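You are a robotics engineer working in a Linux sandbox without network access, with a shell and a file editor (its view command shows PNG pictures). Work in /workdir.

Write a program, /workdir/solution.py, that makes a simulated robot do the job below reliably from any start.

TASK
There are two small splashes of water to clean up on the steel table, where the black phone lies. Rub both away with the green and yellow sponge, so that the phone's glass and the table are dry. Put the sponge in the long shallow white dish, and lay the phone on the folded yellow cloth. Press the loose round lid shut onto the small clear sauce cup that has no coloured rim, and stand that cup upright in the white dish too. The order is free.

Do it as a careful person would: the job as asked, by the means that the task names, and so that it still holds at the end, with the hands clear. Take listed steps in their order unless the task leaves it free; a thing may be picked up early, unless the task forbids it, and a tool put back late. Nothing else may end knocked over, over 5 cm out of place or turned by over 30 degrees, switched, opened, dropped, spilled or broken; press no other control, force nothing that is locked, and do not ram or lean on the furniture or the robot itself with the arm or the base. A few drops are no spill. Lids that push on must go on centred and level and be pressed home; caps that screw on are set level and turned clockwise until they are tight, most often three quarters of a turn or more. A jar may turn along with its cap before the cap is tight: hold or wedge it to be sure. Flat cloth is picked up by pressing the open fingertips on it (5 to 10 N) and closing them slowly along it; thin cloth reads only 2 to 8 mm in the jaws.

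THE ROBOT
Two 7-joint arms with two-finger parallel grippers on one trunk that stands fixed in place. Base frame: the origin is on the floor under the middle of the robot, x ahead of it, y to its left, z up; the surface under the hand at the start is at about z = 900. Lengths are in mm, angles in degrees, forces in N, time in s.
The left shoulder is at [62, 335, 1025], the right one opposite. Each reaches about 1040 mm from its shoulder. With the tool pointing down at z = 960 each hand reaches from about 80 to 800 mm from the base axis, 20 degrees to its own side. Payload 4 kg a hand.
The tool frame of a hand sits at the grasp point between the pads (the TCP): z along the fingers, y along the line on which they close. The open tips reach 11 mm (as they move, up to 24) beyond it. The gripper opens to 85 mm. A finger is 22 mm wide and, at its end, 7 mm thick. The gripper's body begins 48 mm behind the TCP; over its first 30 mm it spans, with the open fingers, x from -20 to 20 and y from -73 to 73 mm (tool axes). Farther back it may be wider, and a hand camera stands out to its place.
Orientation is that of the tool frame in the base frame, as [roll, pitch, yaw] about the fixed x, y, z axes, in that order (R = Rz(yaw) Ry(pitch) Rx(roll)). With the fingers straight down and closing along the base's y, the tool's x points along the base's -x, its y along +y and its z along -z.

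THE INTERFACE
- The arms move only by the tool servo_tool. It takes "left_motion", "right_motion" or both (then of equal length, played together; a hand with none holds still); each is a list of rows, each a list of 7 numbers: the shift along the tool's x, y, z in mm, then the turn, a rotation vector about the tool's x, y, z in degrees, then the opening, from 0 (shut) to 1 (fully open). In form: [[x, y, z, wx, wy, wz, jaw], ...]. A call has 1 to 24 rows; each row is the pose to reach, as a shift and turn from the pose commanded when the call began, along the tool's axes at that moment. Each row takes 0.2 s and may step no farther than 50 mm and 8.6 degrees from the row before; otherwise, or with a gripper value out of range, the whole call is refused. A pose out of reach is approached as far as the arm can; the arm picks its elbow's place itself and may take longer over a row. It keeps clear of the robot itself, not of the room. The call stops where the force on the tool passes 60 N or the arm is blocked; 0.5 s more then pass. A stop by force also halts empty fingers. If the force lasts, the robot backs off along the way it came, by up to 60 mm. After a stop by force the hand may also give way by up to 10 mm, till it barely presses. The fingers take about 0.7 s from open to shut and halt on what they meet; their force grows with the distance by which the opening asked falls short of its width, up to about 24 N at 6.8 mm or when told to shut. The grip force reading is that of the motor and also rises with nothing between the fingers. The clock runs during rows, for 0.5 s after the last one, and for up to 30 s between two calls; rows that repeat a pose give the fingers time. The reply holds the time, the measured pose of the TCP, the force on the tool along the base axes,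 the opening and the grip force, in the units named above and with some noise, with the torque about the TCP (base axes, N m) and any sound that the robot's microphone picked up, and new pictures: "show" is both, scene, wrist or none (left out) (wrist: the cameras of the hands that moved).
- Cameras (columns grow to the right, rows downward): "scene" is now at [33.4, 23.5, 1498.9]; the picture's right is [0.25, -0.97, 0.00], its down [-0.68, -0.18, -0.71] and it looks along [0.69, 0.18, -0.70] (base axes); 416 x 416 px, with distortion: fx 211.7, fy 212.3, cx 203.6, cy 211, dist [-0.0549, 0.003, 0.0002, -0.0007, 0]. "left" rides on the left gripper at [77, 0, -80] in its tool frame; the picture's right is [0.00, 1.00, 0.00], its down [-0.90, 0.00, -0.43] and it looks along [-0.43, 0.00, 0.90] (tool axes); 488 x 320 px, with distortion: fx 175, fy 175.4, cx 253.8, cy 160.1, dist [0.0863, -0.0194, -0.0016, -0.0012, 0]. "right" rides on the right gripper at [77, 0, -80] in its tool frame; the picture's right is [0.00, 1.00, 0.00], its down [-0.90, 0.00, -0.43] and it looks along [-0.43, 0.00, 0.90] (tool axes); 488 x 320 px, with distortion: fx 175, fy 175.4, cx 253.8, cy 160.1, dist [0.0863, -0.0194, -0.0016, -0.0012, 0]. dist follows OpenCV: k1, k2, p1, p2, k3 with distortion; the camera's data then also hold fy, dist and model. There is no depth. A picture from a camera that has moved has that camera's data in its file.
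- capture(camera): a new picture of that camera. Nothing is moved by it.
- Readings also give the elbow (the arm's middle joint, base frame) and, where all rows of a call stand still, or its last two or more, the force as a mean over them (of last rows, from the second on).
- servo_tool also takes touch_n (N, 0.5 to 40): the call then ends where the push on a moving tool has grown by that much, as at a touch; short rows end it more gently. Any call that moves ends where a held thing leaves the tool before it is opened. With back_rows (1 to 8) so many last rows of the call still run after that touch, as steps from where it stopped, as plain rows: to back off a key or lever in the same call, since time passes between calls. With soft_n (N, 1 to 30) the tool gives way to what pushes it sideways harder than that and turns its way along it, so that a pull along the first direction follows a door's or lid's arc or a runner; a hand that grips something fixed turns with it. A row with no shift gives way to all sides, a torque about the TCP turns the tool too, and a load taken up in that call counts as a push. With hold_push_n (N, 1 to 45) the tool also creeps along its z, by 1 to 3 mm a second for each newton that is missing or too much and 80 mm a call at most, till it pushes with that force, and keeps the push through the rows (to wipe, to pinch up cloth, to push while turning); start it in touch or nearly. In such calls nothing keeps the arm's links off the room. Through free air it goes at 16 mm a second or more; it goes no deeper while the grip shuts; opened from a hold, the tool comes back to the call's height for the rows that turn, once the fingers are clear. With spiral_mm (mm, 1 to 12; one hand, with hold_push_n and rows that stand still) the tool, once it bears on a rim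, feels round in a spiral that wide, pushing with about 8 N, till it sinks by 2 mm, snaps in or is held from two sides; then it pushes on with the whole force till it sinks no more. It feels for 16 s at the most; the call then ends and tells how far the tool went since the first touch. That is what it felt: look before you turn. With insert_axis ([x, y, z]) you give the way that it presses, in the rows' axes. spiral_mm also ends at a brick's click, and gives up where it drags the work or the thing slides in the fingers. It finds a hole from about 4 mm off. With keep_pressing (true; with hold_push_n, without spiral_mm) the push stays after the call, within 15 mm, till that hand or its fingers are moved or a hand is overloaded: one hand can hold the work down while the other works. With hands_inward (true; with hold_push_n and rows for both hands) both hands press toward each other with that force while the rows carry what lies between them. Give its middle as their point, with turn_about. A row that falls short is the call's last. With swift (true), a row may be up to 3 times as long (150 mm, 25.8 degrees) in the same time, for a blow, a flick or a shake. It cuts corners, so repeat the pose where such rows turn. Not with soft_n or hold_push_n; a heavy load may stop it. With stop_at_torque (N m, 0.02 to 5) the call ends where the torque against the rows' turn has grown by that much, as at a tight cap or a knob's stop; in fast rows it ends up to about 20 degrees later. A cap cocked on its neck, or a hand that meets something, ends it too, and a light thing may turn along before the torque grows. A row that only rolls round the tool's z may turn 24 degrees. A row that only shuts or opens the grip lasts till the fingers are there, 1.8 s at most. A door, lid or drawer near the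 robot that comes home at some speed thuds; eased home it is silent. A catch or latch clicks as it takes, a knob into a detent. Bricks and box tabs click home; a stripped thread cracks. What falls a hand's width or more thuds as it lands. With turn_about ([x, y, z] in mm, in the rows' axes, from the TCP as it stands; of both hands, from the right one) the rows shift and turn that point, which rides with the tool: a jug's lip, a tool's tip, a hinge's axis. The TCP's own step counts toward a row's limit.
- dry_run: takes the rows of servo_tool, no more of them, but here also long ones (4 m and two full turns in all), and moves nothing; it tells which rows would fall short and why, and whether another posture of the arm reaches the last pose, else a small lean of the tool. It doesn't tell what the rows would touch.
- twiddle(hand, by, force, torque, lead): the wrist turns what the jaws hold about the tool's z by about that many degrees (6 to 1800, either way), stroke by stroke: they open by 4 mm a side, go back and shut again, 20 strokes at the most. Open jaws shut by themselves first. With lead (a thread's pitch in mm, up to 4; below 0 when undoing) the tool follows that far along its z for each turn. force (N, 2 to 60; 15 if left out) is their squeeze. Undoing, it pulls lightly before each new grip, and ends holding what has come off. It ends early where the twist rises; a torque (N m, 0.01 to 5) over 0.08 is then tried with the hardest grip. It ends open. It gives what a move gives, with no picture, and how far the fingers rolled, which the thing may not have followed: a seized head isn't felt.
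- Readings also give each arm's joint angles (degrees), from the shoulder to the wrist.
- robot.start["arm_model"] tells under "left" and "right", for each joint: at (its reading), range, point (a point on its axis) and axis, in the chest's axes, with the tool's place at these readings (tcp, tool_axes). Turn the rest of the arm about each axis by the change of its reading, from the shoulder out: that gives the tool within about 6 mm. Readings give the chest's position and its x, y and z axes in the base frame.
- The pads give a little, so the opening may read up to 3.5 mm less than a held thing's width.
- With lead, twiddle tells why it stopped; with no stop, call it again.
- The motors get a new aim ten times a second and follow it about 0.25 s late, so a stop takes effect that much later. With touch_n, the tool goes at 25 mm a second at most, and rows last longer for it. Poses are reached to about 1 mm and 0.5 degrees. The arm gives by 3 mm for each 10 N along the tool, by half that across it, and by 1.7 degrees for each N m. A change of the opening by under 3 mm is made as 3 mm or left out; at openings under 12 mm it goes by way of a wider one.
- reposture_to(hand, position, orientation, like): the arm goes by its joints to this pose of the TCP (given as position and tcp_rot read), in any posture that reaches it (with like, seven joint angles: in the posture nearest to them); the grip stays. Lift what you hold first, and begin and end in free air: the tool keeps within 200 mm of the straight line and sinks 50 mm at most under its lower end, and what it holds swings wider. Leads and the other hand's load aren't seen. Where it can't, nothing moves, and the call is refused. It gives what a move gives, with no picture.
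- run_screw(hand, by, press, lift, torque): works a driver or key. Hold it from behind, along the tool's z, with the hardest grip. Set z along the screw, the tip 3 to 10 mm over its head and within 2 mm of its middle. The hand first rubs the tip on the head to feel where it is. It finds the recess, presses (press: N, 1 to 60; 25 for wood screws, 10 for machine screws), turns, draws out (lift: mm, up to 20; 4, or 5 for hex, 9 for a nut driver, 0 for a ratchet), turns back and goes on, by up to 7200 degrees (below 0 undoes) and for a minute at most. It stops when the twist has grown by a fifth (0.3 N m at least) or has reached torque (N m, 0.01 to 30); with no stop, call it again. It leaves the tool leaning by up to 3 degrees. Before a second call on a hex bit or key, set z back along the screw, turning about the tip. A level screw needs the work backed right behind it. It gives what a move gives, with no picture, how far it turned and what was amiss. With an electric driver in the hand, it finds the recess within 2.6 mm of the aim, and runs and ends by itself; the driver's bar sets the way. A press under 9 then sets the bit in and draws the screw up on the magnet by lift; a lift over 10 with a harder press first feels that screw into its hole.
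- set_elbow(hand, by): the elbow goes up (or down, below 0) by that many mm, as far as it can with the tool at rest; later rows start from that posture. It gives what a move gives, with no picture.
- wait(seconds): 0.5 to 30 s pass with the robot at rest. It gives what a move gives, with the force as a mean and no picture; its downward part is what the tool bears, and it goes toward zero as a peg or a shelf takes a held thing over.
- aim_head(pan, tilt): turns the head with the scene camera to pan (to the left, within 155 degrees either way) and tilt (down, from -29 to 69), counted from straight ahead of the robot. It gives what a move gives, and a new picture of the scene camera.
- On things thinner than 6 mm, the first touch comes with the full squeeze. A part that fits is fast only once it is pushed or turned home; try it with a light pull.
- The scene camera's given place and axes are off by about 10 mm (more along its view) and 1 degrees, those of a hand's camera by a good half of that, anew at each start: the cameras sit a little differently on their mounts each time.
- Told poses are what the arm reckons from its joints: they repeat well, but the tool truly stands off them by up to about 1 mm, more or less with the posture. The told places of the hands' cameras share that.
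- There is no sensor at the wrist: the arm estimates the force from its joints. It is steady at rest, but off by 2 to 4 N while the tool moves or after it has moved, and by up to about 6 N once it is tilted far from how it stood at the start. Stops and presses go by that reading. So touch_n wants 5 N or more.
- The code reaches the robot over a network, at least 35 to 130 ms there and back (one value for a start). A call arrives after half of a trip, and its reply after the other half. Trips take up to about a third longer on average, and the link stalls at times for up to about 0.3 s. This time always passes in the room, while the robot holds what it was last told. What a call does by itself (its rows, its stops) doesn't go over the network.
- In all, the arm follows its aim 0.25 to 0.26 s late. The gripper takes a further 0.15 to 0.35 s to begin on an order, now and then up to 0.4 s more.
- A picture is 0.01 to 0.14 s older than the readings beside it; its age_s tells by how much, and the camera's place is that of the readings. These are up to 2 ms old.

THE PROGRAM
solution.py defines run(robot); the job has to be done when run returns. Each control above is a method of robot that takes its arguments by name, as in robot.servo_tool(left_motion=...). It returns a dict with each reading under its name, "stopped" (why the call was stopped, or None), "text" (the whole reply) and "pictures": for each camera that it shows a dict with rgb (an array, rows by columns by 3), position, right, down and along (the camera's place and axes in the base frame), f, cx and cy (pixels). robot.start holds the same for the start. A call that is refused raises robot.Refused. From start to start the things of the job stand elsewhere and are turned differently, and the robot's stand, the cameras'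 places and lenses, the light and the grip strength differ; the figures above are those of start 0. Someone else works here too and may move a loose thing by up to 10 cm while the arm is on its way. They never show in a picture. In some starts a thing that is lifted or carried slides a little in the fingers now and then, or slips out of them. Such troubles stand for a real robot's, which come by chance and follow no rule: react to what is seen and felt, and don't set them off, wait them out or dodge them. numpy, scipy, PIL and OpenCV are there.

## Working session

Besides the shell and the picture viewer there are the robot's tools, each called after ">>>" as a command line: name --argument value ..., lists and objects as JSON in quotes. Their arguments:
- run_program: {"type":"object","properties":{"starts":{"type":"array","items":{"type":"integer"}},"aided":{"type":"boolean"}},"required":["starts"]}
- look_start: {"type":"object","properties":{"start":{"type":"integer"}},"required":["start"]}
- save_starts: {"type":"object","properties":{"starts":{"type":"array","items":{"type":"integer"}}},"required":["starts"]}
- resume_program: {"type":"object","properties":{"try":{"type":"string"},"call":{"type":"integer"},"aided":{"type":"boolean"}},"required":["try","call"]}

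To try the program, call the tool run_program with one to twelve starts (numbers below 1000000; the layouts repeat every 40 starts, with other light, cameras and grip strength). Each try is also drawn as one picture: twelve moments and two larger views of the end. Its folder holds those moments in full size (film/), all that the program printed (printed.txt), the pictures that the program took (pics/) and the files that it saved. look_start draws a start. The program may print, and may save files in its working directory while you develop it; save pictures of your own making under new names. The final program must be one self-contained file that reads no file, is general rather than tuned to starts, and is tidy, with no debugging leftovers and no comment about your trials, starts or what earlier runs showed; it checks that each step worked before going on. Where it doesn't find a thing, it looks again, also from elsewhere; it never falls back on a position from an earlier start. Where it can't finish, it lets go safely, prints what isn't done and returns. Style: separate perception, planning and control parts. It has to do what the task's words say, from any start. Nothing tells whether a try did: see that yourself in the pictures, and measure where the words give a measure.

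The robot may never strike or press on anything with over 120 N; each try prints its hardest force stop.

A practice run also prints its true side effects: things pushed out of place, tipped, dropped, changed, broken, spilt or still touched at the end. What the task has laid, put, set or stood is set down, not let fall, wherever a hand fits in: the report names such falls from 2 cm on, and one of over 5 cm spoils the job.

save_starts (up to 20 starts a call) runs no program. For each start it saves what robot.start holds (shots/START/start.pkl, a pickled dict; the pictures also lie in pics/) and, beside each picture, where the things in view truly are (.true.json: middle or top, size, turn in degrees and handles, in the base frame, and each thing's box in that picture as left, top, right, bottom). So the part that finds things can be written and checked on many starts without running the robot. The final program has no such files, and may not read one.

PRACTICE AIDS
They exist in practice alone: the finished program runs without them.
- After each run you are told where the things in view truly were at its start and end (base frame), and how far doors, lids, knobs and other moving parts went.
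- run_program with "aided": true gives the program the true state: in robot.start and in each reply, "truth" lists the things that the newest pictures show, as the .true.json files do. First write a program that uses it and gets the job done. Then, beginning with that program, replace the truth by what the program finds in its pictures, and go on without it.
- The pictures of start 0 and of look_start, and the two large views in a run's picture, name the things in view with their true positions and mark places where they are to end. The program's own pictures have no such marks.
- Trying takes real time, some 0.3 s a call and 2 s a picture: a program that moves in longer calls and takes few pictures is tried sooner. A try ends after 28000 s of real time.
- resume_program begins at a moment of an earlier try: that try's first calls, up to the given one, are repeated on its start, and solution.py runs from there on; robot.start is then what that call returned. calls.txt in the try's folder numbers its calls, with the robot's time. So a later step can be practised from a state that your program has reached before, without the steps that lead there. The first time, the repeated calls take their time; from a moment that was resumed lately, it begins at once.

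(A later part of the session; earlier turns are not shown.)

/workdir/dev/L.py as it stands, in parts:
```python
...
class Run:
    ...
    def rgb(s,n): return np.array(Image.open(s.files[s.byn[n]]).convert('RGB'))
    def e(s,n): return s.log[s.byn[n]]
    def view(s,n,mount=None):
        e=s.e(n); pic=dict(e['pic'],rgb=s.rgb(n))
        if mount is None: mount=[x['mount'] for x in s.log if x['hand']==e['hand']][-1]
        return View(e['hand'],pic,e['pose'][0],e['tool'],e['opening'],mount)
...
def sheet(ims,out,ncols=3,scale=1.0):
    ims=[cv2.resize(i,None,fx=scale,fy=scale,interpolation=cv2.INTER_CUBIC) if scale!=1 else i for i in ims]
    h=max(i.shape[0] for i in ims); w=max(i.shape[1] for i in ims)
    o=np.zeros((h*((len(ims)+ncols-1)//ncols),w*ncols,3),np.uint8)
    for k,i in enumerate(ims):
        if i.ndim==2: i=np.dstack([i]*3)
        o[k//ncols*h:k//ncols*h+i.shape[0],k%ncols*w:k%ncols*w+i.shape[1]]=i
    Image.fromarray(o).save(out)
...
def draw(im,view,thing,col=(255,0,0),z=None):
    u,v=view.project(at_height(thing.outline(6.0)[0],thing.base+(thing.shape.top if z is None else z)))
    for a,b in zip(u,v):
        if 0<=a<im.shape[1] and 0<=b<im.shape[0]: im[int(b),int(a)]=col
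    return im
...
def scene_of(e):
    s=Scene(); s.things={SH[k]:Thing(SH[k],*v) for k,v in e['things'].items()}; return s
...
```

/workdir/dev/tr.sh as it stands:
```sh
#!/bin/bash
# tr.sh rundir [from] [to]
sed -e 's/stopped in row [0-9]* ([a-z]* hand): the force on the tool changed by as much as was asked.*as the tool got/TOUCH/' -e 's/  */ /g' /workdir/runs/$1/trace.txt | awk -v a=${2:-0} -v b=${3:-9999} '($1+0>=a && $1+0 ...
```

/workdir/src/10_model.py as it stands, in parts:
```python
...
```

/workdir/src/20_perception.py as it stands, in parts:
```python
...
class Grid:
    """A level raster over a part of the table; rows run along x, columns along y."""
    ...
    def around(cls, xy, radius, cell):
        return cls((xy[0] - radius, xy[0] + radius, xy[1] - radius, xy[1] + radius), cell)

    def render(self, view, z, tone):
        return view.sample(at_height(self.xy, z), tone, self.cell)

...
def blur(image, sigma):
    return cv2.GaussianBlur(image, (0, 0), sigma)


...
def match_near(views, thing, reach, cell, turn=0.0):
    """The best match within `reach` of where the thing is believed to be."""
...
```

```bash
cd /workdir && dev/tr.sh 020_start17 329 340 130; cat > /tmp/t.py <<'EOF'
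import sys; sys.path.insert(0,'/workdir/dev')
from L import *
ims=[]
for nm,n in (('020_start15',72),('020_start17',71)):
    r=Run(nm); v=r.view(n); th=scene_of(r.e(n))[SHUT_CUP]; m=match_near([v],th,15,1.5); print(m.score,m.xy-th.xy); ims.append(draw(r.rgb(n),v,th))
r=Run('020_start17'); ims.append(r.rgb(339))
ns=r.ns('check_dry')[:3]; sp=scene_of(r.e(ns[0]))[SPLASH]
for n in ns: ims.append(draw(r.rgb(n),r.view(n),sp))
g=Grid.around(sp.xy,85,0.55)
for n in ns:
    l,s=g.render(r.view(n),900,'tint'); ims.append(np.uint8(np.clip(128+3000*(blur(l,5)-np.median(l)),0,255))[::-1,::-1])
sheet(ims,'dev/v.png',3)
EOF
python /tmp/t.py
```

```text
329 600.0 see_hold -> off [ 1.9 -0.6] turn 0.3 w 74.1 phone [ 700.7 -142. ] yaw 27 base 934.2 s=1.00 err [-0.3 2. ] z 938.0 tilt 0
329 600.0 bring cloth 
330 602.4 truth moved mobile phone [701.0, -144.0, 938.0] -> [680.0, 31.0, 939.0] 0
331 602.4 see_hold -> off [ 1.7 -0.2] turn 0.5 w 74.1 phone [678.9 32.9] yaw 45 base 934.5 s=1.00 err [-1.1 1.9] z 939.0 tilt 0
331 602.4 match -> cloth [676.2 208.1] yaw 0 base 900.0 s=0.92 err [-3.8 3.1] z 910.0 tilt 0
332 605.0 truth moved mobile phone [680.0, 31.0, 939.0] -> [677.0, 207.0, 933.0] 0
333 605.0 see_hold -> off [0.5 0.1] turn 0.3 w 74.1 phone [674.6 207.3] yaw 45 base 936.4 s=1.00 err [-2.4 0.3] z 933.0 tilt 0
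333 605.0 match -> cloth [683. 207.7] yaw -1 base 900.0 s=0.60 err [3. 2.7] z 910.0 tilt 0
333 605.0 has_moved -> False
334 606.8 set_down phone [676.2 208.1] yaw 45 base 920.0 s=1.00 err [-1.8 0.1] z 932.0 tilt 1
335 608.5 truth moved mobile phone [678.0, 208.0, 932.0] -> [680.0, 207.0, 926.0] 1
335 608.5 . r [677.2 207. 948.4] F [-2.1 -0.2 -2.1] w 74.1 
336 610.5 . r [676.5 207.2 946.8] F [-1.9 -0.7 -0.3] w 74.1 TOUCH 
336 610.5 lower -> 7.7
339 613.6 match -> phone [677.7 208.3] yaw 45 base 920.0 s=0.94 err [-2.3 1.3] z 925.0 tilt 0
339 613.6 check
340 613.6 match -> cloth [676.3 209.9] yaw 2 base 900.0 s=0.75 err [-3.7 4.9] z 910.0 tilt 0
0.6127979059005372 [6.  1.5]
0.5987398524070374 [6.  1.5]
```

View /workdir/dev/v.png

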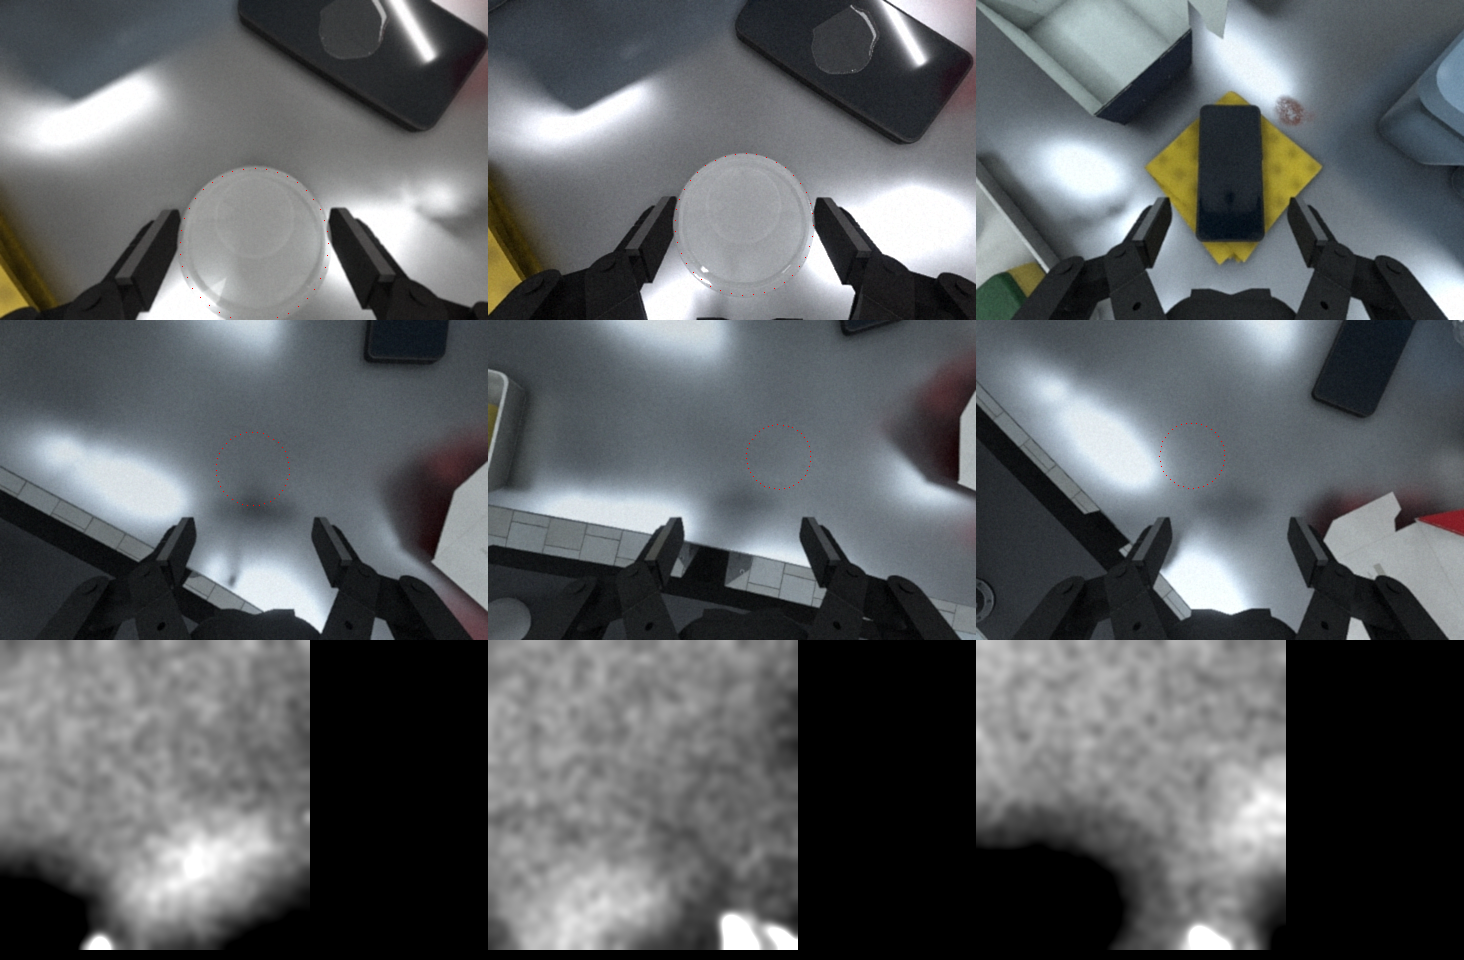

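```bash
cd /workdir; wc -l src/*.py; cat src/10_model.py src/20_perception.py
```

```text
  197 src/10_model.py
  503 src/20_perception.py
  299 src/30_planning.py
   92 src/40_control.py
  438 src/50_task.py
 1529 total
"""Dry the phone and the table with the sponge, shut the sauce cup, and put everything away.

The file has five parts: the models of the hand and the things, perception, planning, control and
the job itself.  Lengths are in mm, angles in degrees, forces in N, all in the robot's base frame.
"""
import math
from dataclasses import dataclass, replace
from functools import lru_cache

import cv2
import numpy as np
from scipy import fft, ndimage
from scipy.optimize import least_squares
from scipy.spatial.transform import Rotation

# ======================================================================================
# Models
# ======================================================================================

TABLE = 900.0
WORK_AREA = (280.0, 980.0, -420.0, 680.0)  # x from, x to, y from, y to
SHOULDERS = {"left": np.array([62.0, 335.0, 1025.0]), "right": np.array([62.0, -335.0, 1025.0])}
WRIST_TO_TCP = 309.5
FULL_OPENING = 85.0
FINGER_WIDTH = 22.0
CAMERA_IN_TOOL = np.array([77.0, 0.0, -80.0])
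CAMERA_LEAN = 25.5  # with this lean of the tool the hand camera looks straight down
UP = np.array([0.0, 0.0, 1.0])


class Trouble(Exception):
    """A step did not go as planned."""


@dataclass(frozen=True)
class Shape:
    """A thing's outline from above (a rounded rectangle or a circle) and how it shows."""
    name: str
    half_length: float
    half_width: float
    corner: float
    height: float       # of the whole thing
    top: float          # height of the outline
    foot: float         # height of the outline where the side wall faces the camera
    tone: str           # the measure of colour in which the inside exceeds the outside
    contrast: float     # by how much it exceeds the picture's median at least
    least_score: float
    flare: float = 0.0  # how far the outline on the camera's side lies outside the rest
    faint: bool = False  # see-through: lighter, darker or just paler than what lies behind it

    @property
    def round(self):
        return self.corner >= self.half_length

    @property
    def period(self):
        """The least turn that leaves the outline as it is."""
        return 90.0 if self.half_length == self.half_width else 180.0

    @property
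    def radius(self):
        return math.hypot(self.half_length - self.corner, self.half_width - self.corner) + self.corner

    @lru_cache(maxsize=None)
    def outline(self, spacing):
        """Points on the outline, and their outward normals."""
        flat = np.array([self.half_length, self.half_width]) - self.corner
        points, normals = [], []
        for quarter in range(4):
            corner = flat * np.sign(direction(90 * quarter + 45))
            steps = max(2, round(self.corner * math.pi / 2 / spacing))
            for angle in 90 * (quarter + (np.arange(steps) + 0.5) / steps):
                normals.append(direction(angle))
                points.append(corner + self.corner * normals[-1])
            side = flat * np.sign(direction(90 * quarter + 135)) - corner
            steps = round(np.linalg.norm(side) / spacing)
            for part in (np.arange(steps) + 0.5) / max(steps, 1):
                normals.append(direction(90 * quarter + 90))
                points.append(corner + part * side + self.corner * normals[-1])
        return np.array(points), np.array(normals)


SPONGE = Shape("sponge", 45.0, 31.0, 7.0, 32.0, 32.0, 32.0, "green", 0.2, 0.50)
PHONE = Shape("phone", 77.5, 36.5, 9.0, 9.0, 8.0, 1.0, "dark", 0.25, 0.50)
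DISH = Shape("dish", 130.5, 65.5, 10.0, 25.0, 24.5, 24.5, "warm", -1.0, 0.5)
CLOTH = Shape("cloth", 83.0, 83.0, 8.0, 20.0, 14.0, 14.0, "yellow", 0.6, 0.55)
LID = Shape("lid", 37.5, 37.5, 37.5, 9.5, 8.0, 1.0, "light", -1.0, 0.47, faint=True)
CUP = Shape("cup", 29.0, 29.0, 29.0, 39.0, 1.5, 38.5, "light", -1.0, 0.38, flare=5.5, faint=True)
CUP_RIM = replace(CUP, half_length=35.0, half_width=35.0, corner=35.0, top=38.5)
SHUT_CUP = Shape("shut cup", 37.5, 37.5, 37.5, 42.5, 41.0, 34.0, "light", -1.0, 0.45, faint=True)
SPLASH = Shape("splash", 40.0, 40.0, 40.0, 0.0, 0.5, 0.5, "wet", -1.0, 0.35)
DISH_FLOOR = 4.0
DISH_WALL = 9.0
FLOORS = {DISH: DISH_FLOOR, CLOTH: CLOTH.height}  # the things that others are put on
LID_SEAT = 33.0     # height of the lid's lower edge on the shut cup


@dataclass(frozen=True)
class Thing:
    """Where a thing is: its middle, the direction of its length and the level it stands on."""
    shape: Shape
    xy: np.ndarray
    yaw: float = 0.0
    base: float = TABLE
    score: float = 1.0

    def distance(self, points):
        """Signed distance of points from the outline, negative inside."""
        shape = self.shape
        local = np.abs((np.asarray(points)[..., :2] - self.xy) @ turn2(self.yaw))
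        over = local - [shape.half_length - shape.corner, shape.half_width - shape.corner]
        return (np.linalg.norm(np.maximum(over, 0), axis=-1)
                + np.minimum(over.max(axis=-1), 0) - shape.corner)

    def outline(self, spacing):
        points, normals = self.shape.outline(spacing)
        return self.xy + points @ turn2(self.yaw).T, normals @ turn2(self.yaw).T

    def apart(self, other):
        """How far the outline has moved at most, from this place to another of the same thing."""
        turn = 0.0 if self.shape.round else math.radians(abs(wrap(self.yaw - other.yaw, self.shape.period)))
        return np.linalg.norm(self.xy - other.xy) + turn * self.shape.half_width


@dataclass(frozen=True)
class Pose:
    """A pose of a hand.  The camera's side faces `heading`, and the fingers lean that way too."""
    xyz: np.ndarray
    heading: float
    lean: float

    @property
    def axes(self):
        ahead, tilt = at_height(direction(self.heading), 0.0), math.radians(self.lean)
        x = ahead * math.cos(tilt) + UP * math.sin(tilt)
        z = ahead * math.sin(tilt) - UP * math.cos(tilt)
        return np.array([x, np.cross(z, x), z]).T

    def shifted(self, shift):
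        return replace(self, xyz=self.xyz + shift)

    def backed(self, distance):
        return self.shifted(-distance * self.axes[:, 2])

    def toward(self, other, part):
        return Pose(self.xyz + part * (other.xyz - self.xyz),
                    self.heading + part * (other.heading - self.heading),
                    self.lean + part * (other.lean - self.lean))


@dataclass(frozen=True)
class Hold:
    """How a thing sits in a hand that keeps its lean, so that the thing stays level."""
    shape: Shape
    hand: str
    lean: float
    offset: np.ndarray  # of the thing's middle from the TCP, along the heading and to its left
    rise: float         # of the TCP over the thing's base
    turn: float = 0.0   # of the thing's length from the heading

    def pose(self, thing):
        heading = thing.yaw - self.turn
        return Pose(at_height(thing.xy - turn2(heading) @ self.offset, thing.base + self.rise),
                    heading, self.lean)

    def thing(self, pose):
        return Thing(self.shape, pose.xyz[:2] + turn2(pose.heading) @ self.offset,
                     pose.heading + self.turn, pose.xyz[2] - self.rise)


def direction(angle):
    return np.array([math.cos(math.radians(angle)), math.sin(math.radians(angle))])


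def bearing(vector):
    return math.degrees(math.atan2(vector[1], vector[0]))


def wrap(angle, period=360.0):
    return (angle + period / 2) % period - period / 2


def turn2(angle):
    return np.array([direction(angle), direction(angle + 90)]).T


def at_height(xy, z):
    xy = np.asarray(xy, float)
    return np.concatenate([xy, np.broadcast_to(z, xy.shape[:-1])[..., None]], axis=-1)


def tip_reach(opening):
    """How far the fingertips reach beyond the TCP; they swing on links as they close."""
    link = 57.15
    return 24.2 - link + math.sqrt(link ** 2 - (opening / 2 - 5) ** 2)


# ======================================================================================
# Perception
# ======================================================================================

TONES = {  # weights of the logarithms of red, green and blue
    "light": (0.25, 0.5, 0.25), "dark": (-0.25, -0.5, -0.25), "warm": (3.05, 0.1, -2.95),
    "pale": (-2.0, 0.0, 2.0), "green": (-1.0, 1.0, 0.0), "yellow": (0.0, 1.0, -1.0),
    "wet": (-1.25, 0.0, 0.25), "tint": (-1.2, 0.7, 0.4)}
SEARCH = 135.0          # a thing is sought this far from its last place
CLUTTER_HEIGHT = 200.0  # how tall unknown things are taken to be


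class View:
    """A picture from a hand camera, with the camera's pose corrected for its true mount."""

    def __init__(self, hand, picture, tcp, tool, opening, mount):
        self.hand, self.tcp, self.tool, self.opening = hand, tcp, tool, opening
        self.colours = np.log(np.asarray(picture["rgb"], np.float32) + 10)
        self.told_origin = np.array(picture["position"], float)
        told = np.array([picture["right"], picture["down"], picture["along"]], float).T
        self.told_axes = Rotation.from_matrix(told).as_matrix()
        self.focal = picture["f"], picture.get("fy", picture["f"])
        self.centre = picture["cx"], picture["cy"]
        self.dist = np.array(picture.get("dist", np.zeros(5)), float)
        self.set_mount(mount)

    def pose(self, mount):
        """The camera's origin and axes for a mount error (shift and turn, in its own axes)."""
        turn = Rotation.from_rotvec(np.radians(mount[3:])).as_matrix()
        return self.told_origin + self.told_axes @ mount[:3], self.told_axes @ turn

    def set_mount(self, mount):
        self.origin, self.axes = self.pose(mount)
        self.clear = np.ones(self.colours.shape[:2], np.uint8)
        tip, half = tip_reach(self.opening), self.opening / 2
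        pad = [(12, half, tip), (-12, half, tip), (12, half + 10, tip),
               (12, half, tip - 38), (-12, half, tip - 38), (14, half + 20, tip - 38)]
        links = [(20, half - 8, tip - 38), (-20, half - 8, tip - 38), (20, half + 22, tip - 36),
                 (20, 78, -65), (20, 8, -70), (-20, 8, -70)]
        body = [(36, 0, -66), (36, 40, -66), (-20, 0, -66), (-20, 40, -66)]
        for part in (pad, links, body):
            for side in (-1, 1):
                self._hide(self.tcp + (np.array(part, float) * [1, side, 1]) @ self.tool.T)

    def _hide(self, corners):
        hull = cv2.convexHull(np.stack(self.project(corners), -1).astype(np.int32))
        cv2.fillConvexPoly(self.clear, hull, 0)
        cv2.polylines(self.clear, [hull], True, 0, 9)

    def hide(self, thing):
        """Leave out the part of the picture that a held thing covers."""
        points, normals = thing.outline(10.0)
        self._hide(np.concatenate([at_height(points + 5 * normals, thing.base + height)
                                   for height in (0.0, thing.shape.height)]))

    def project(self, points):
        local = (points - self.origin) @ self.axes
        depth = np.maximum(local[..., 2], 1e-3)
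        x, y = np.clip(local[..., 0] / depth, -9, 9), np.clip(local[..., 1] / depth, -9, 9)
        k1, k2, p1, p2, k3 = self.dist
        r2 = np.minimum(x * x + y * y, 3.2)
        radial = 1 + r2 * (k1 + r2 * (k2 + r2 * k3))
        u = x * radial + 2 * p1 * x * y + p2 * (r2 + 2 * x * x)
        v = y * radial + p1 * (r2 + 2 * y * y) + 2 * p2 * x * y
        return ((self.focal[0] * u + self.centre[0]).astype(np.float32),
                (self.focal[1] * v + self.centre[1]).astype(np.float32))

    def share_seen(self, thing, pose):
        """How much of the thing's outline would be in clear view with the hand at another pose."""
        points = at_height(thing.outline(8.0)[0], thing.base + thing.shape.top)
        u, v = self.project(self.tcp + ((points - pose.xyz) @ pose.axes @ self.tool.T)[None])
        return cv2.remap(self.clear, u, v, cv2.INTER_NEAREST).mean()

    def pixel_size(self, z):
        return (self.origin[2] - z) / self.focal[0]

    def sample(self, points, tone, spacing=0.0):
        """A tone over its median at a 2-D array of points, and which points are in clear view."""
        level = self.colours @ np.float32(TONES[tone])
        level -= np.median(level[::4, ::4][self.clear[::4, ::4] > 0])
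        pixels = spacing / self.pixel_size(points[..., 2].mean())
        if pixels > 1.3:
            level = blur(level, 0.4 * pixels)
        u, v = self.project(points)
        return (cv2.remap(level, u, v, cv2.INTER_CUBIC, borderMode=cv2.BORDER_REPLICATE),
                cv2.remap(self.clear, u, v, cv2.INTER_NEAREST) > 0)


class Grid:
    """A level raster over a part of the table; rows run along x, columns along y."""

    def __init__(self, area, cell):
        self.cell = cell
        xs, ys = np.arange(area[0], area[1], cell), np.arange(area[2], area[3], cell)
        self.xy = np.stack(np.meshgrid(xs, ys, indexing="ij"), -1)

    @classmethod
    def around(cls, xy, radius, cell):
        return cls((xy[0] - radius, xy[0] + radius, xy[1] - radius, xy[1] + radius), cell)

    def render(self, view, z, tone):
        return view.sample(at_height(self.xy, z), tone, self.cell)

    def value(self, layer, points):
        cells = np.round((np.asarray(points)[..., :2] - self.xy[0, 0]) / self.cell).astype(int)
        cells = np.clip(cells, 0, np.array(layer.shape) - 1)
        return layer[cells[..., 0], cells[..., 1]]


def blur(image, sigma):
    return cv2.GaussianBlur(image, (0, 0), sigma)


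def slopes(image):
    return np.stack([cv2.Sobel(image, cv2.CV_32F, 0, 1), cv2.Sobel(image, cv2.CV_32F, 1, 0)], -1) / 8


def sharp_slopes(level):
    """The slope of a raster along x and y, without the steel's soft highlights."""
    fine = slopes(blur(level, 0.9))
    sharp = fine - 0.8 * slopes(blur(level, 3.0))
    agreement = np.sum(fine * sharp, axis=-1) / (np.sum(sharp * sharp, axis=-1) + 1e-9)
    return sharp * np.clip(agreement, 0, 1)[..., None]


def unsigned(vectors):
    """Vectors with their angles doubled, which makes opposite directions alike."""
    x, y = vectors[..., 0], vectors[..., 1]
    return np.stack([x * x - y * y, 2 * x * y], -1) / (np.hypot(x, y)[..., None] + 1e-9)


def line_field(levels):
    """The unsigned directions across thin lines and sharp edges, of length 1 where they are clear."""
    lines = sum(blur(unsigned(slopes(blur(level - blur(level, 1.5), 0.6))), 0.8) for level in levels)
    glare = sum(np.linalg.norm(slopes(blur(level, 3.0)), axis=-1) for level in levels)
    return lines / (np.linalg.norm(lines, axis=-1) + 0.003 + 0.15 * glare)[..., None]


def edge_field(views, grid, shape, base, others=()):
    """Inward directions of the edges that could be the shape's, and which cells were seen at all.

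    The views are averaged, the steep ones counting most; reflections move between them and so
    fade.  The edges of the other things are left out.
    """
    field = np.zeros(grid.xy.shape, np.float32)
    weights, count = np.zeros((2,) + grid.xy.shape[:2], np.float32)
< truncated lines 351-404 >
... yaws, thing.base, 0.05 * away + 2.0 * (away > 1))


def trace_outline(view, thing, reach):
    """Edge points near the thing's outline: their rays in camera axes, heights and flares."""
    shape = thing.shape
    points, normals = thing.outline(2.5)
    slant = np.sum((view.origin[:2] - points) * normals, axis=1) / (view.origin[2] - thing.base)
    facing = slant > shape.flare / shape.height
    heights, flares = thing.base + np.where(facing, shape.foot, shape.top), facing * shape.flare
    points = points + normals * flares[:, None]
    step, margin = view.pixel_size(thing.base + shape.top) / 4, 8
    count = math.ceil(reach / step) + margin
    offsets = step * np.arange(-count, count + 1)
    lines = points[:, None] + normals[:, None] * offsets[:, None]

    def fall_of(tone):
        level, seen = view.sample(at_height(lines, heights[:, None]), tone)
        return -4 * np.gradient(cv2.GaussianBlur(level, (0, 0), 2.5, sigmaY=0.7), axis=1), seen

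    fall, seen = fall_of(shape.tone)
    if shape.faint and shape is not CUP:
        fall = np.hypot(fall, fall_of("pale")[0])
    peak = fall[:, margin:-margin].argmax(axis=1) + margin
    before, top, after = (fall[np.arange(len(points)), peak + k] for k in (-1, 0, 1))
    good = seen.all(axis=1) & (top > 0.012) & (top >= before) & (top >= after)
    offset = offsets[peak] + step * 0.5 * (after - before) / np.maximum(2 * top - before - after, 1e-9)
    edge = at_height(points + normals * offset[:, None], heights)[good]
    return (edge - view.origin) @ view.axes, heights[good], flares[good]


def moved(thing, change):
    return replace(thing, xy=thing.xy + change[:2], yaw=thing.yaw + change[2])


def edge_misfit(thing, change, origin, axes, edge):
    """How far traced edge points lie outside the outline, once that is shifted, turned and grown."""
    rays, heights, flares = edge
    rays = rays @ axes.T
    points = origin[:2] + rays[:, :2] * ((heights - origin[2]) / rays[:, 2])[:, None]
    return moved(thing, change).distance(points) - flares - change[3]


def refine(views, thing):
    """Fit the thing's place to its edges, to a fraction of a pixel."""
    for reach in (4.0, 2.5):
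        edges = [(view.origin, view.axes, trace_outline(view, thing, reach)) for view in views]

        def misfit(change):
            return np.concatenate([edge_misfit(thing, change, *edge) for edge in edges]
                                  + [change / [5, 5, 5, 0.5]])

        thing = moved(thing, least_squares(misfit, np.zeros(4), loss="cauchy", f_scale=0.5).x)
    return thing


def calibrate(views, things):
    """The mount errors of the hand cameras, from how the things' outlines shift between views."""
    hands = sorted({view.hand for view in views})
    edges = []
    for view in views:
        for index, thing in enumerate(things):
            local = match_near([view], thing, 25.0, 2.5, turn=4.0)
            if local.score > thing.shape.least_score:
                edges.append((view, index, trace_outline(view, refine([view], local), 2.5)))

    def unpack(values):
        mounts = dict(zip(hands, values[:6 * len(hands)].reshape(-1, 6)))
        return mounts, values[6 * len(hands):].reshape(-1, 4)

    def misfit(values):
        mounts, changes = unpack(values)
        poses = {view: view.pose(mounts[view.hand]) for view in views}
        parts = [edge_misfit(things[index], changes[index], *poses[view], edge)
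                 for view, index, edge in edges]
        parts += [mount / [5, 5, 8, 0.6, 0.6, 0.6] for mount in mounts.values()]
        return np.concatenate(parts + [(changes / [30, 30, 10, 0.5]).ravel()])

    values = np.zeros(6 * len(hands) + 4 * len(things))
    for scale in (4.0, 0.7):
        values = least_squares(misfit, values, loss="cauchy", f_scale=scale, max_nfev=15).x
    return unpack(values)[0]


def median_over(layers):
    """The median of (layer, seen) pairs for each cell, and the number of views that saw it."""
    stack = np.sort([np.where(seen, layer, np.inf) for layer, seen in layers], axis=0)
    count = np.isfinite(stack).sum(axis=0)
    middle = np.take_along_axis(stack, (np.maximum(count - 1, 0) // 2)[None], axis=0)[0]
    return np.where(count > 0, middle, 0).astype(np.float32), count


class TableMap:
    """Where the table is free: the smooth steel that the things stand on, up to any clutter."""

    def __init__(self, views, things):
        self.grid = grid = Grid(WORK_AREA, 2.5)
        renders = [grid.render(view, TABLE, "light") for view in views]
        roughness, count = median_over([(np.linalg.norm(sharp_slopes(level), axis=-1), seen)
                                        for level, seen in renders])
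        roughness = blur(roughness, 1.5)
        gap = np.min([thing.distance(grid.xy) for thing in things], axis=0)
        beside = (gap > 25) & (gap < 50)
        smooth = (count > 1) & (roughness < 2.5 * np.percentile(roughness[beside], 40))
        labels, _ = ndimage.label(ndimage.binary_opening(smooth, iterations=4))
        self.free = labels == np.bincount(labels[beside & (labels > 0)]).argmax()
        first_rows = self.free.argmax(axis=0)[self.free.any(axis=0)]
        self.front = grid.xy[0, 0, 0] + grid.cell * np.percentile(first_rows, 25)
        self.add(things)
        ring = np.float32(abs(np.linalg.norm(Grid.around((0, 0), 71, grid.cell).xy, axis=-1) - 60) < 10)
        self._openness = cv2.filter2D(np.float32(self.free), -1, ring / ring.sum(),
                                      borderType=cv2.BORDER_CONSTANT)

    def _depth(self, mask):
        return ndimage.distance_transform_edt(mask) * self.grid.cell

    def add(self, things):
        """Count the places of these things as table."""
        on_table = self.grid.xy[..., 0] > self.front
        for thing in things:
            self.free |= thing.distance(self.grid.xy) < 35
        self.free &= on_table
        clutter = on_table & ~self.free
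        self._room, self._clutter = self._depth(self.free), self._depth(~clutter)
        self._height = np.minimum(2.5 * self._depth(clutter), CLUTTER_HEIGHT)

    def openness(self, points):
        """The share of table in the surroundings of a small thing that would stand at these points."""
        return self.grid.value(self._openness, points)

    def room(self, points):
        """Distance of points from clutter and from the table's edge."""
        return self.grid.value(self._room, points)

    def clutter(self, points):
        return self.grid.value(self._clutter, points)

    def headroom(self, points):
        """Height of points over the clutter, which is taken to rise steeply from its border."""
        return points[:, 2] - TABLE - self.grid.value(self._height, points)


def find_splash(views, things, table, near=None):
    """The water on the table: a blob with a sharp edge all round, darker and bluer than steel."""
    grid = Grid(WORK_AREA, 2.5) if near is None else Grid.around(near, 100.0, 2.5)
    field, _ = edge_field(views, grid, SPLASH, TABLE, things)
    inner, far = round(14 / grid.cell), round(48 / grid.cell)
    rays = []
    for angle in np.arange(0, 360, 15):
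        ray = np.zeros((2 * far + 1, 2 * far + 1), np.uint8)
        ray[tuple(np.round(far + np.outer(direction(angle), np.arange(inner, far, 0.5))).astype(int))] = 1
        rays.append(cv2.dilate(field @ np.float32(-direction(angle)), ray, borderValue=0))
    scores = blur(np.sort(rays, axis=0)[2:14].mean(axis=0), 2.0)
    blueness, _ = median_over([grid.render(view, TABLE, "green") for view in views])
    scores *= np.clip((blur(blueness, 5.0) - blur(blueness, 16.0)) / 0.01, 0, 1)
    scores *= np.clip((table.openness(grid.xy) - 0.55) / 0.25, 0, 1)
    peak = np.unravel_index(scores.argmax(), scores.shape)
    return Thing(SPLASH, grid.xy[peak], score=float(scores[peak]))


def wetness(views, surface, solids):
    """How clearly a patch of water shows in all views of the phone or the splash; over 1 is wet.

    Water is lighter than the phone's glass, and darker and greener than the steel.
    """
    on_glass = surface.shape is PHONE
    tone, contrast, margin = ("light", 0.05, -8) if on_glass else ("tint", 0.009, 15)
    grid = Grid.around(surface.xy, surface.shape.radius + 45, 1.5)
    inside = surface.distance(grid.xy) < margin
    bare = inside if on_glass else np.all([thing.distance(grid.xy) > 20 for thing in solids], axis=0)
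    patches = []
    for view in views:
        level, seen = grid.render(view, surface.base + surface.shape.height, tone)
        if on_glass:  # the hand's dark reflection is left out
            level = np.maximum(blur(level, 1.0), np.median(level[inside]))
        valid = np.float32(seen & bare)
        fine, broad = (blur(level * valid, sigma) / (blur(valid, sigma) + 1e-6) for sigma in (2.0, 12.0))
        patches.append(np.where(valid > 0, fine - broad, np.inf))
    seen_twice = np.isfinite(patches).sum(axis=0) > 1
    return float(np.min(patches, axis=0)[inside & seen_twice].max(initial=0.0)) / contrast


class Scene:
    """What is known of the table and the things on it, kept up to date from the pictures."""

    def __init__(self):
        self.things = {}
        self.mounts = {hand: np.zeros(6) for hand in SHOULDERS}
        self.table = None

    def __getitem__(self, shape):
        if shape not in self.things:
            raise Trouble(f"the {shape.name} was not found")
        return self.things[shape]

    def solids(self, *but):
        return [thing for shape, thing in self.things.items() if shape.height and shape not in but]

    def holders(self, shape):
        return [self[holder] for holder in FLOORS if holder in self.things and shape not in FLOORS]

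    def support(self, shape, xy):
        """The dish or the cloth, if a thing of this shape would stand on one of them there."""
        return next((holder.shape for holder in self.holders(shape) if holder.distance(xy) < -20), None)

    def level(self, shape, xy):
        return TABLE + FLOORS.get(self.support(shape, xy), 0.0)

    def rests_on(self, shape, holder):
        """Whether a thing lies wholly in the dish, or well on the cloth."""
        if shape not in self.things or holder not in self.things:
            return False
        return self[holder].distance(self[shape].outline(8.0)[0]).max() < {DISH: -3.0, CLOTH: 25.0}[holder]

    def match(self, views, shape, near=None, refuted=()):
        """The best match of a shape at any turn, around a place or anywhere on the table."""
        cell = max(1.5 if near is not None else 2.0, 0.0 if shape.faint else shape.half_width / 12)
        grid = Grid(WORK_AREA, cell) if near is None else Grid.around(near, shape.radius + SEARCH, cell)
        doubt = np.zeros(grid.xy.shape[:2])
        if near is not None:
            away = np.linalg.norm(grid.xy - near, axis=-1)
            doubt += 0.1 * away / SEARCH + (away > SEARCH)
        if self.table is not None and shape.round:
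            doubt += self.table.openness(grid.xy) < 0.5
        others = [] if shape in FLOORS else self.solids(shape, *FLOORS)
        for other in others + list(refuted):
            doubt += other.distance(grid.xy) < 0.5 * shape.half_width
        levels = np.full(doubt.shape, TABLE)
        for holder in self.holders(shape):
            levels[holder.distance(grid.xy) < -20] += FLOORS[holder.shape]
        yaws = [0.0] if shape.round else np.arange(0, shape.period, 90 * cell / shape.half_length)
        matches = [match_outline(views, shape, grid, yaws, level, doubt + (levels != level), others)
                   for level in np.unique(levels[doubt <= doubt.min() + 0.5])]
        return refine(views, max(matches, key=lambda thing: thing.score))

    def update(self, views, shape):
        """Find a thing again in close views, around its last place; whether it was found."""
        thing = self.match(views, shape, self[shape].xy)
        if thing.score > shape.least_score:
            self.things[shape] = thing
        return thing.score > shape.least_score

    def has_moved(self, views, shape):
        """Whether a thing, which may well be hidden, clearly shows away from its last place."""
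        thing = self.match(views, shape, self[shape].xy)
        return thing.score > shape.least_score + 0.2 and thing.apart(self[shape]) > 0.25 * shape.half_width

    def survey(self, views, shapes):
        """Find the likeliest places of things in views of the whole table."""
        for shape in shapes:
            self.things.pop(shape, None)
        for shape in shapes:
            self.things[shape] = self.match(views, shape)

    def first_survey(self, views):
        """Find everything, and with the things as marks, the cameras' true mounts."""
        self.table, self.things = None, {}
        for shapes in ((CLOTH, SPONGE, PHONE, DISH), (LID, CUP)):
            self.survey(views, shapes)
            self.mounts.update(calibrate(views, self.solids(CLOTH, CUP)))
            for view in views:
                view.set_mount(self.mounts[view.hand])
            for shape, thing in self.things.items():
                self.things[shape] = refine(views, match_near(views, thing, 20.0, 2.5, turn=4.0))
            self.table = self.table or TableMap(views, self.solids())
        self.table.add(self.solids())

    def later_survey(self, views):
        """Find everything anew; the lid may by now be on the cup."""
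        self.things = {SPLASH: self[SPLASH]}
        self.survey(views, (CLOTH, DISH, SPONGE, PHONE))
        shut_cup = self.match(views, SHUT_CUP)
        self.survey(views, (LID, CUP))
        if shut_cup.score > self[LID].score:
            del self.things[LID], self.things[CUP]
            self.things[SHUT_CUP] = shut_cup


def match_squeezed(view, sponge, heading):
    """The place of the held sponge, from the far end of its green face.

    The fingers dent it, bend it down and keep it in line, so it can only have slid along them.
    """
    along = np.arange(0.0, SPONGE.half_length + 30)
    band = np.stack(np.meshgrid(along, np.arange(-12.0, 13.0), indexing="ij"), -1)
    points = at_height(sponge.xy + band @ turn2(heading).T, sponge.base + SPONGE.top - 6)
    green = np.median(view.sample(points, SPONGE.tone)[0], axis=1) > SPONGE.contrast
    slide = green.sum() - SPONGE.half_length
    return replace(sponge, xy=sponge.xy + slide * direction(heading), score=1 - abs(slide) / 50)


def see_hold(view, hold, pose):
    """How a thing really sits in the hand, or None if it is not there."""
    if hold.shape is SPONGE:
        thing = match_squeezed(view, hold.thing(pose), pose.heading)
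    else:
        thing = refine([view], match_near([view], hold.thing(pose), 25.0, 1.5, turn=12.0))
    if thing.score < thing.shape.least_score:
        return None
    view.hide(thing)
    return replace(hold, offset=(thing.xy - pose.xyz[:2]) @ turn2(pose.heading),
                   turn=0.0 if hold.shape.round else thing.yaw - pose.heading)
```

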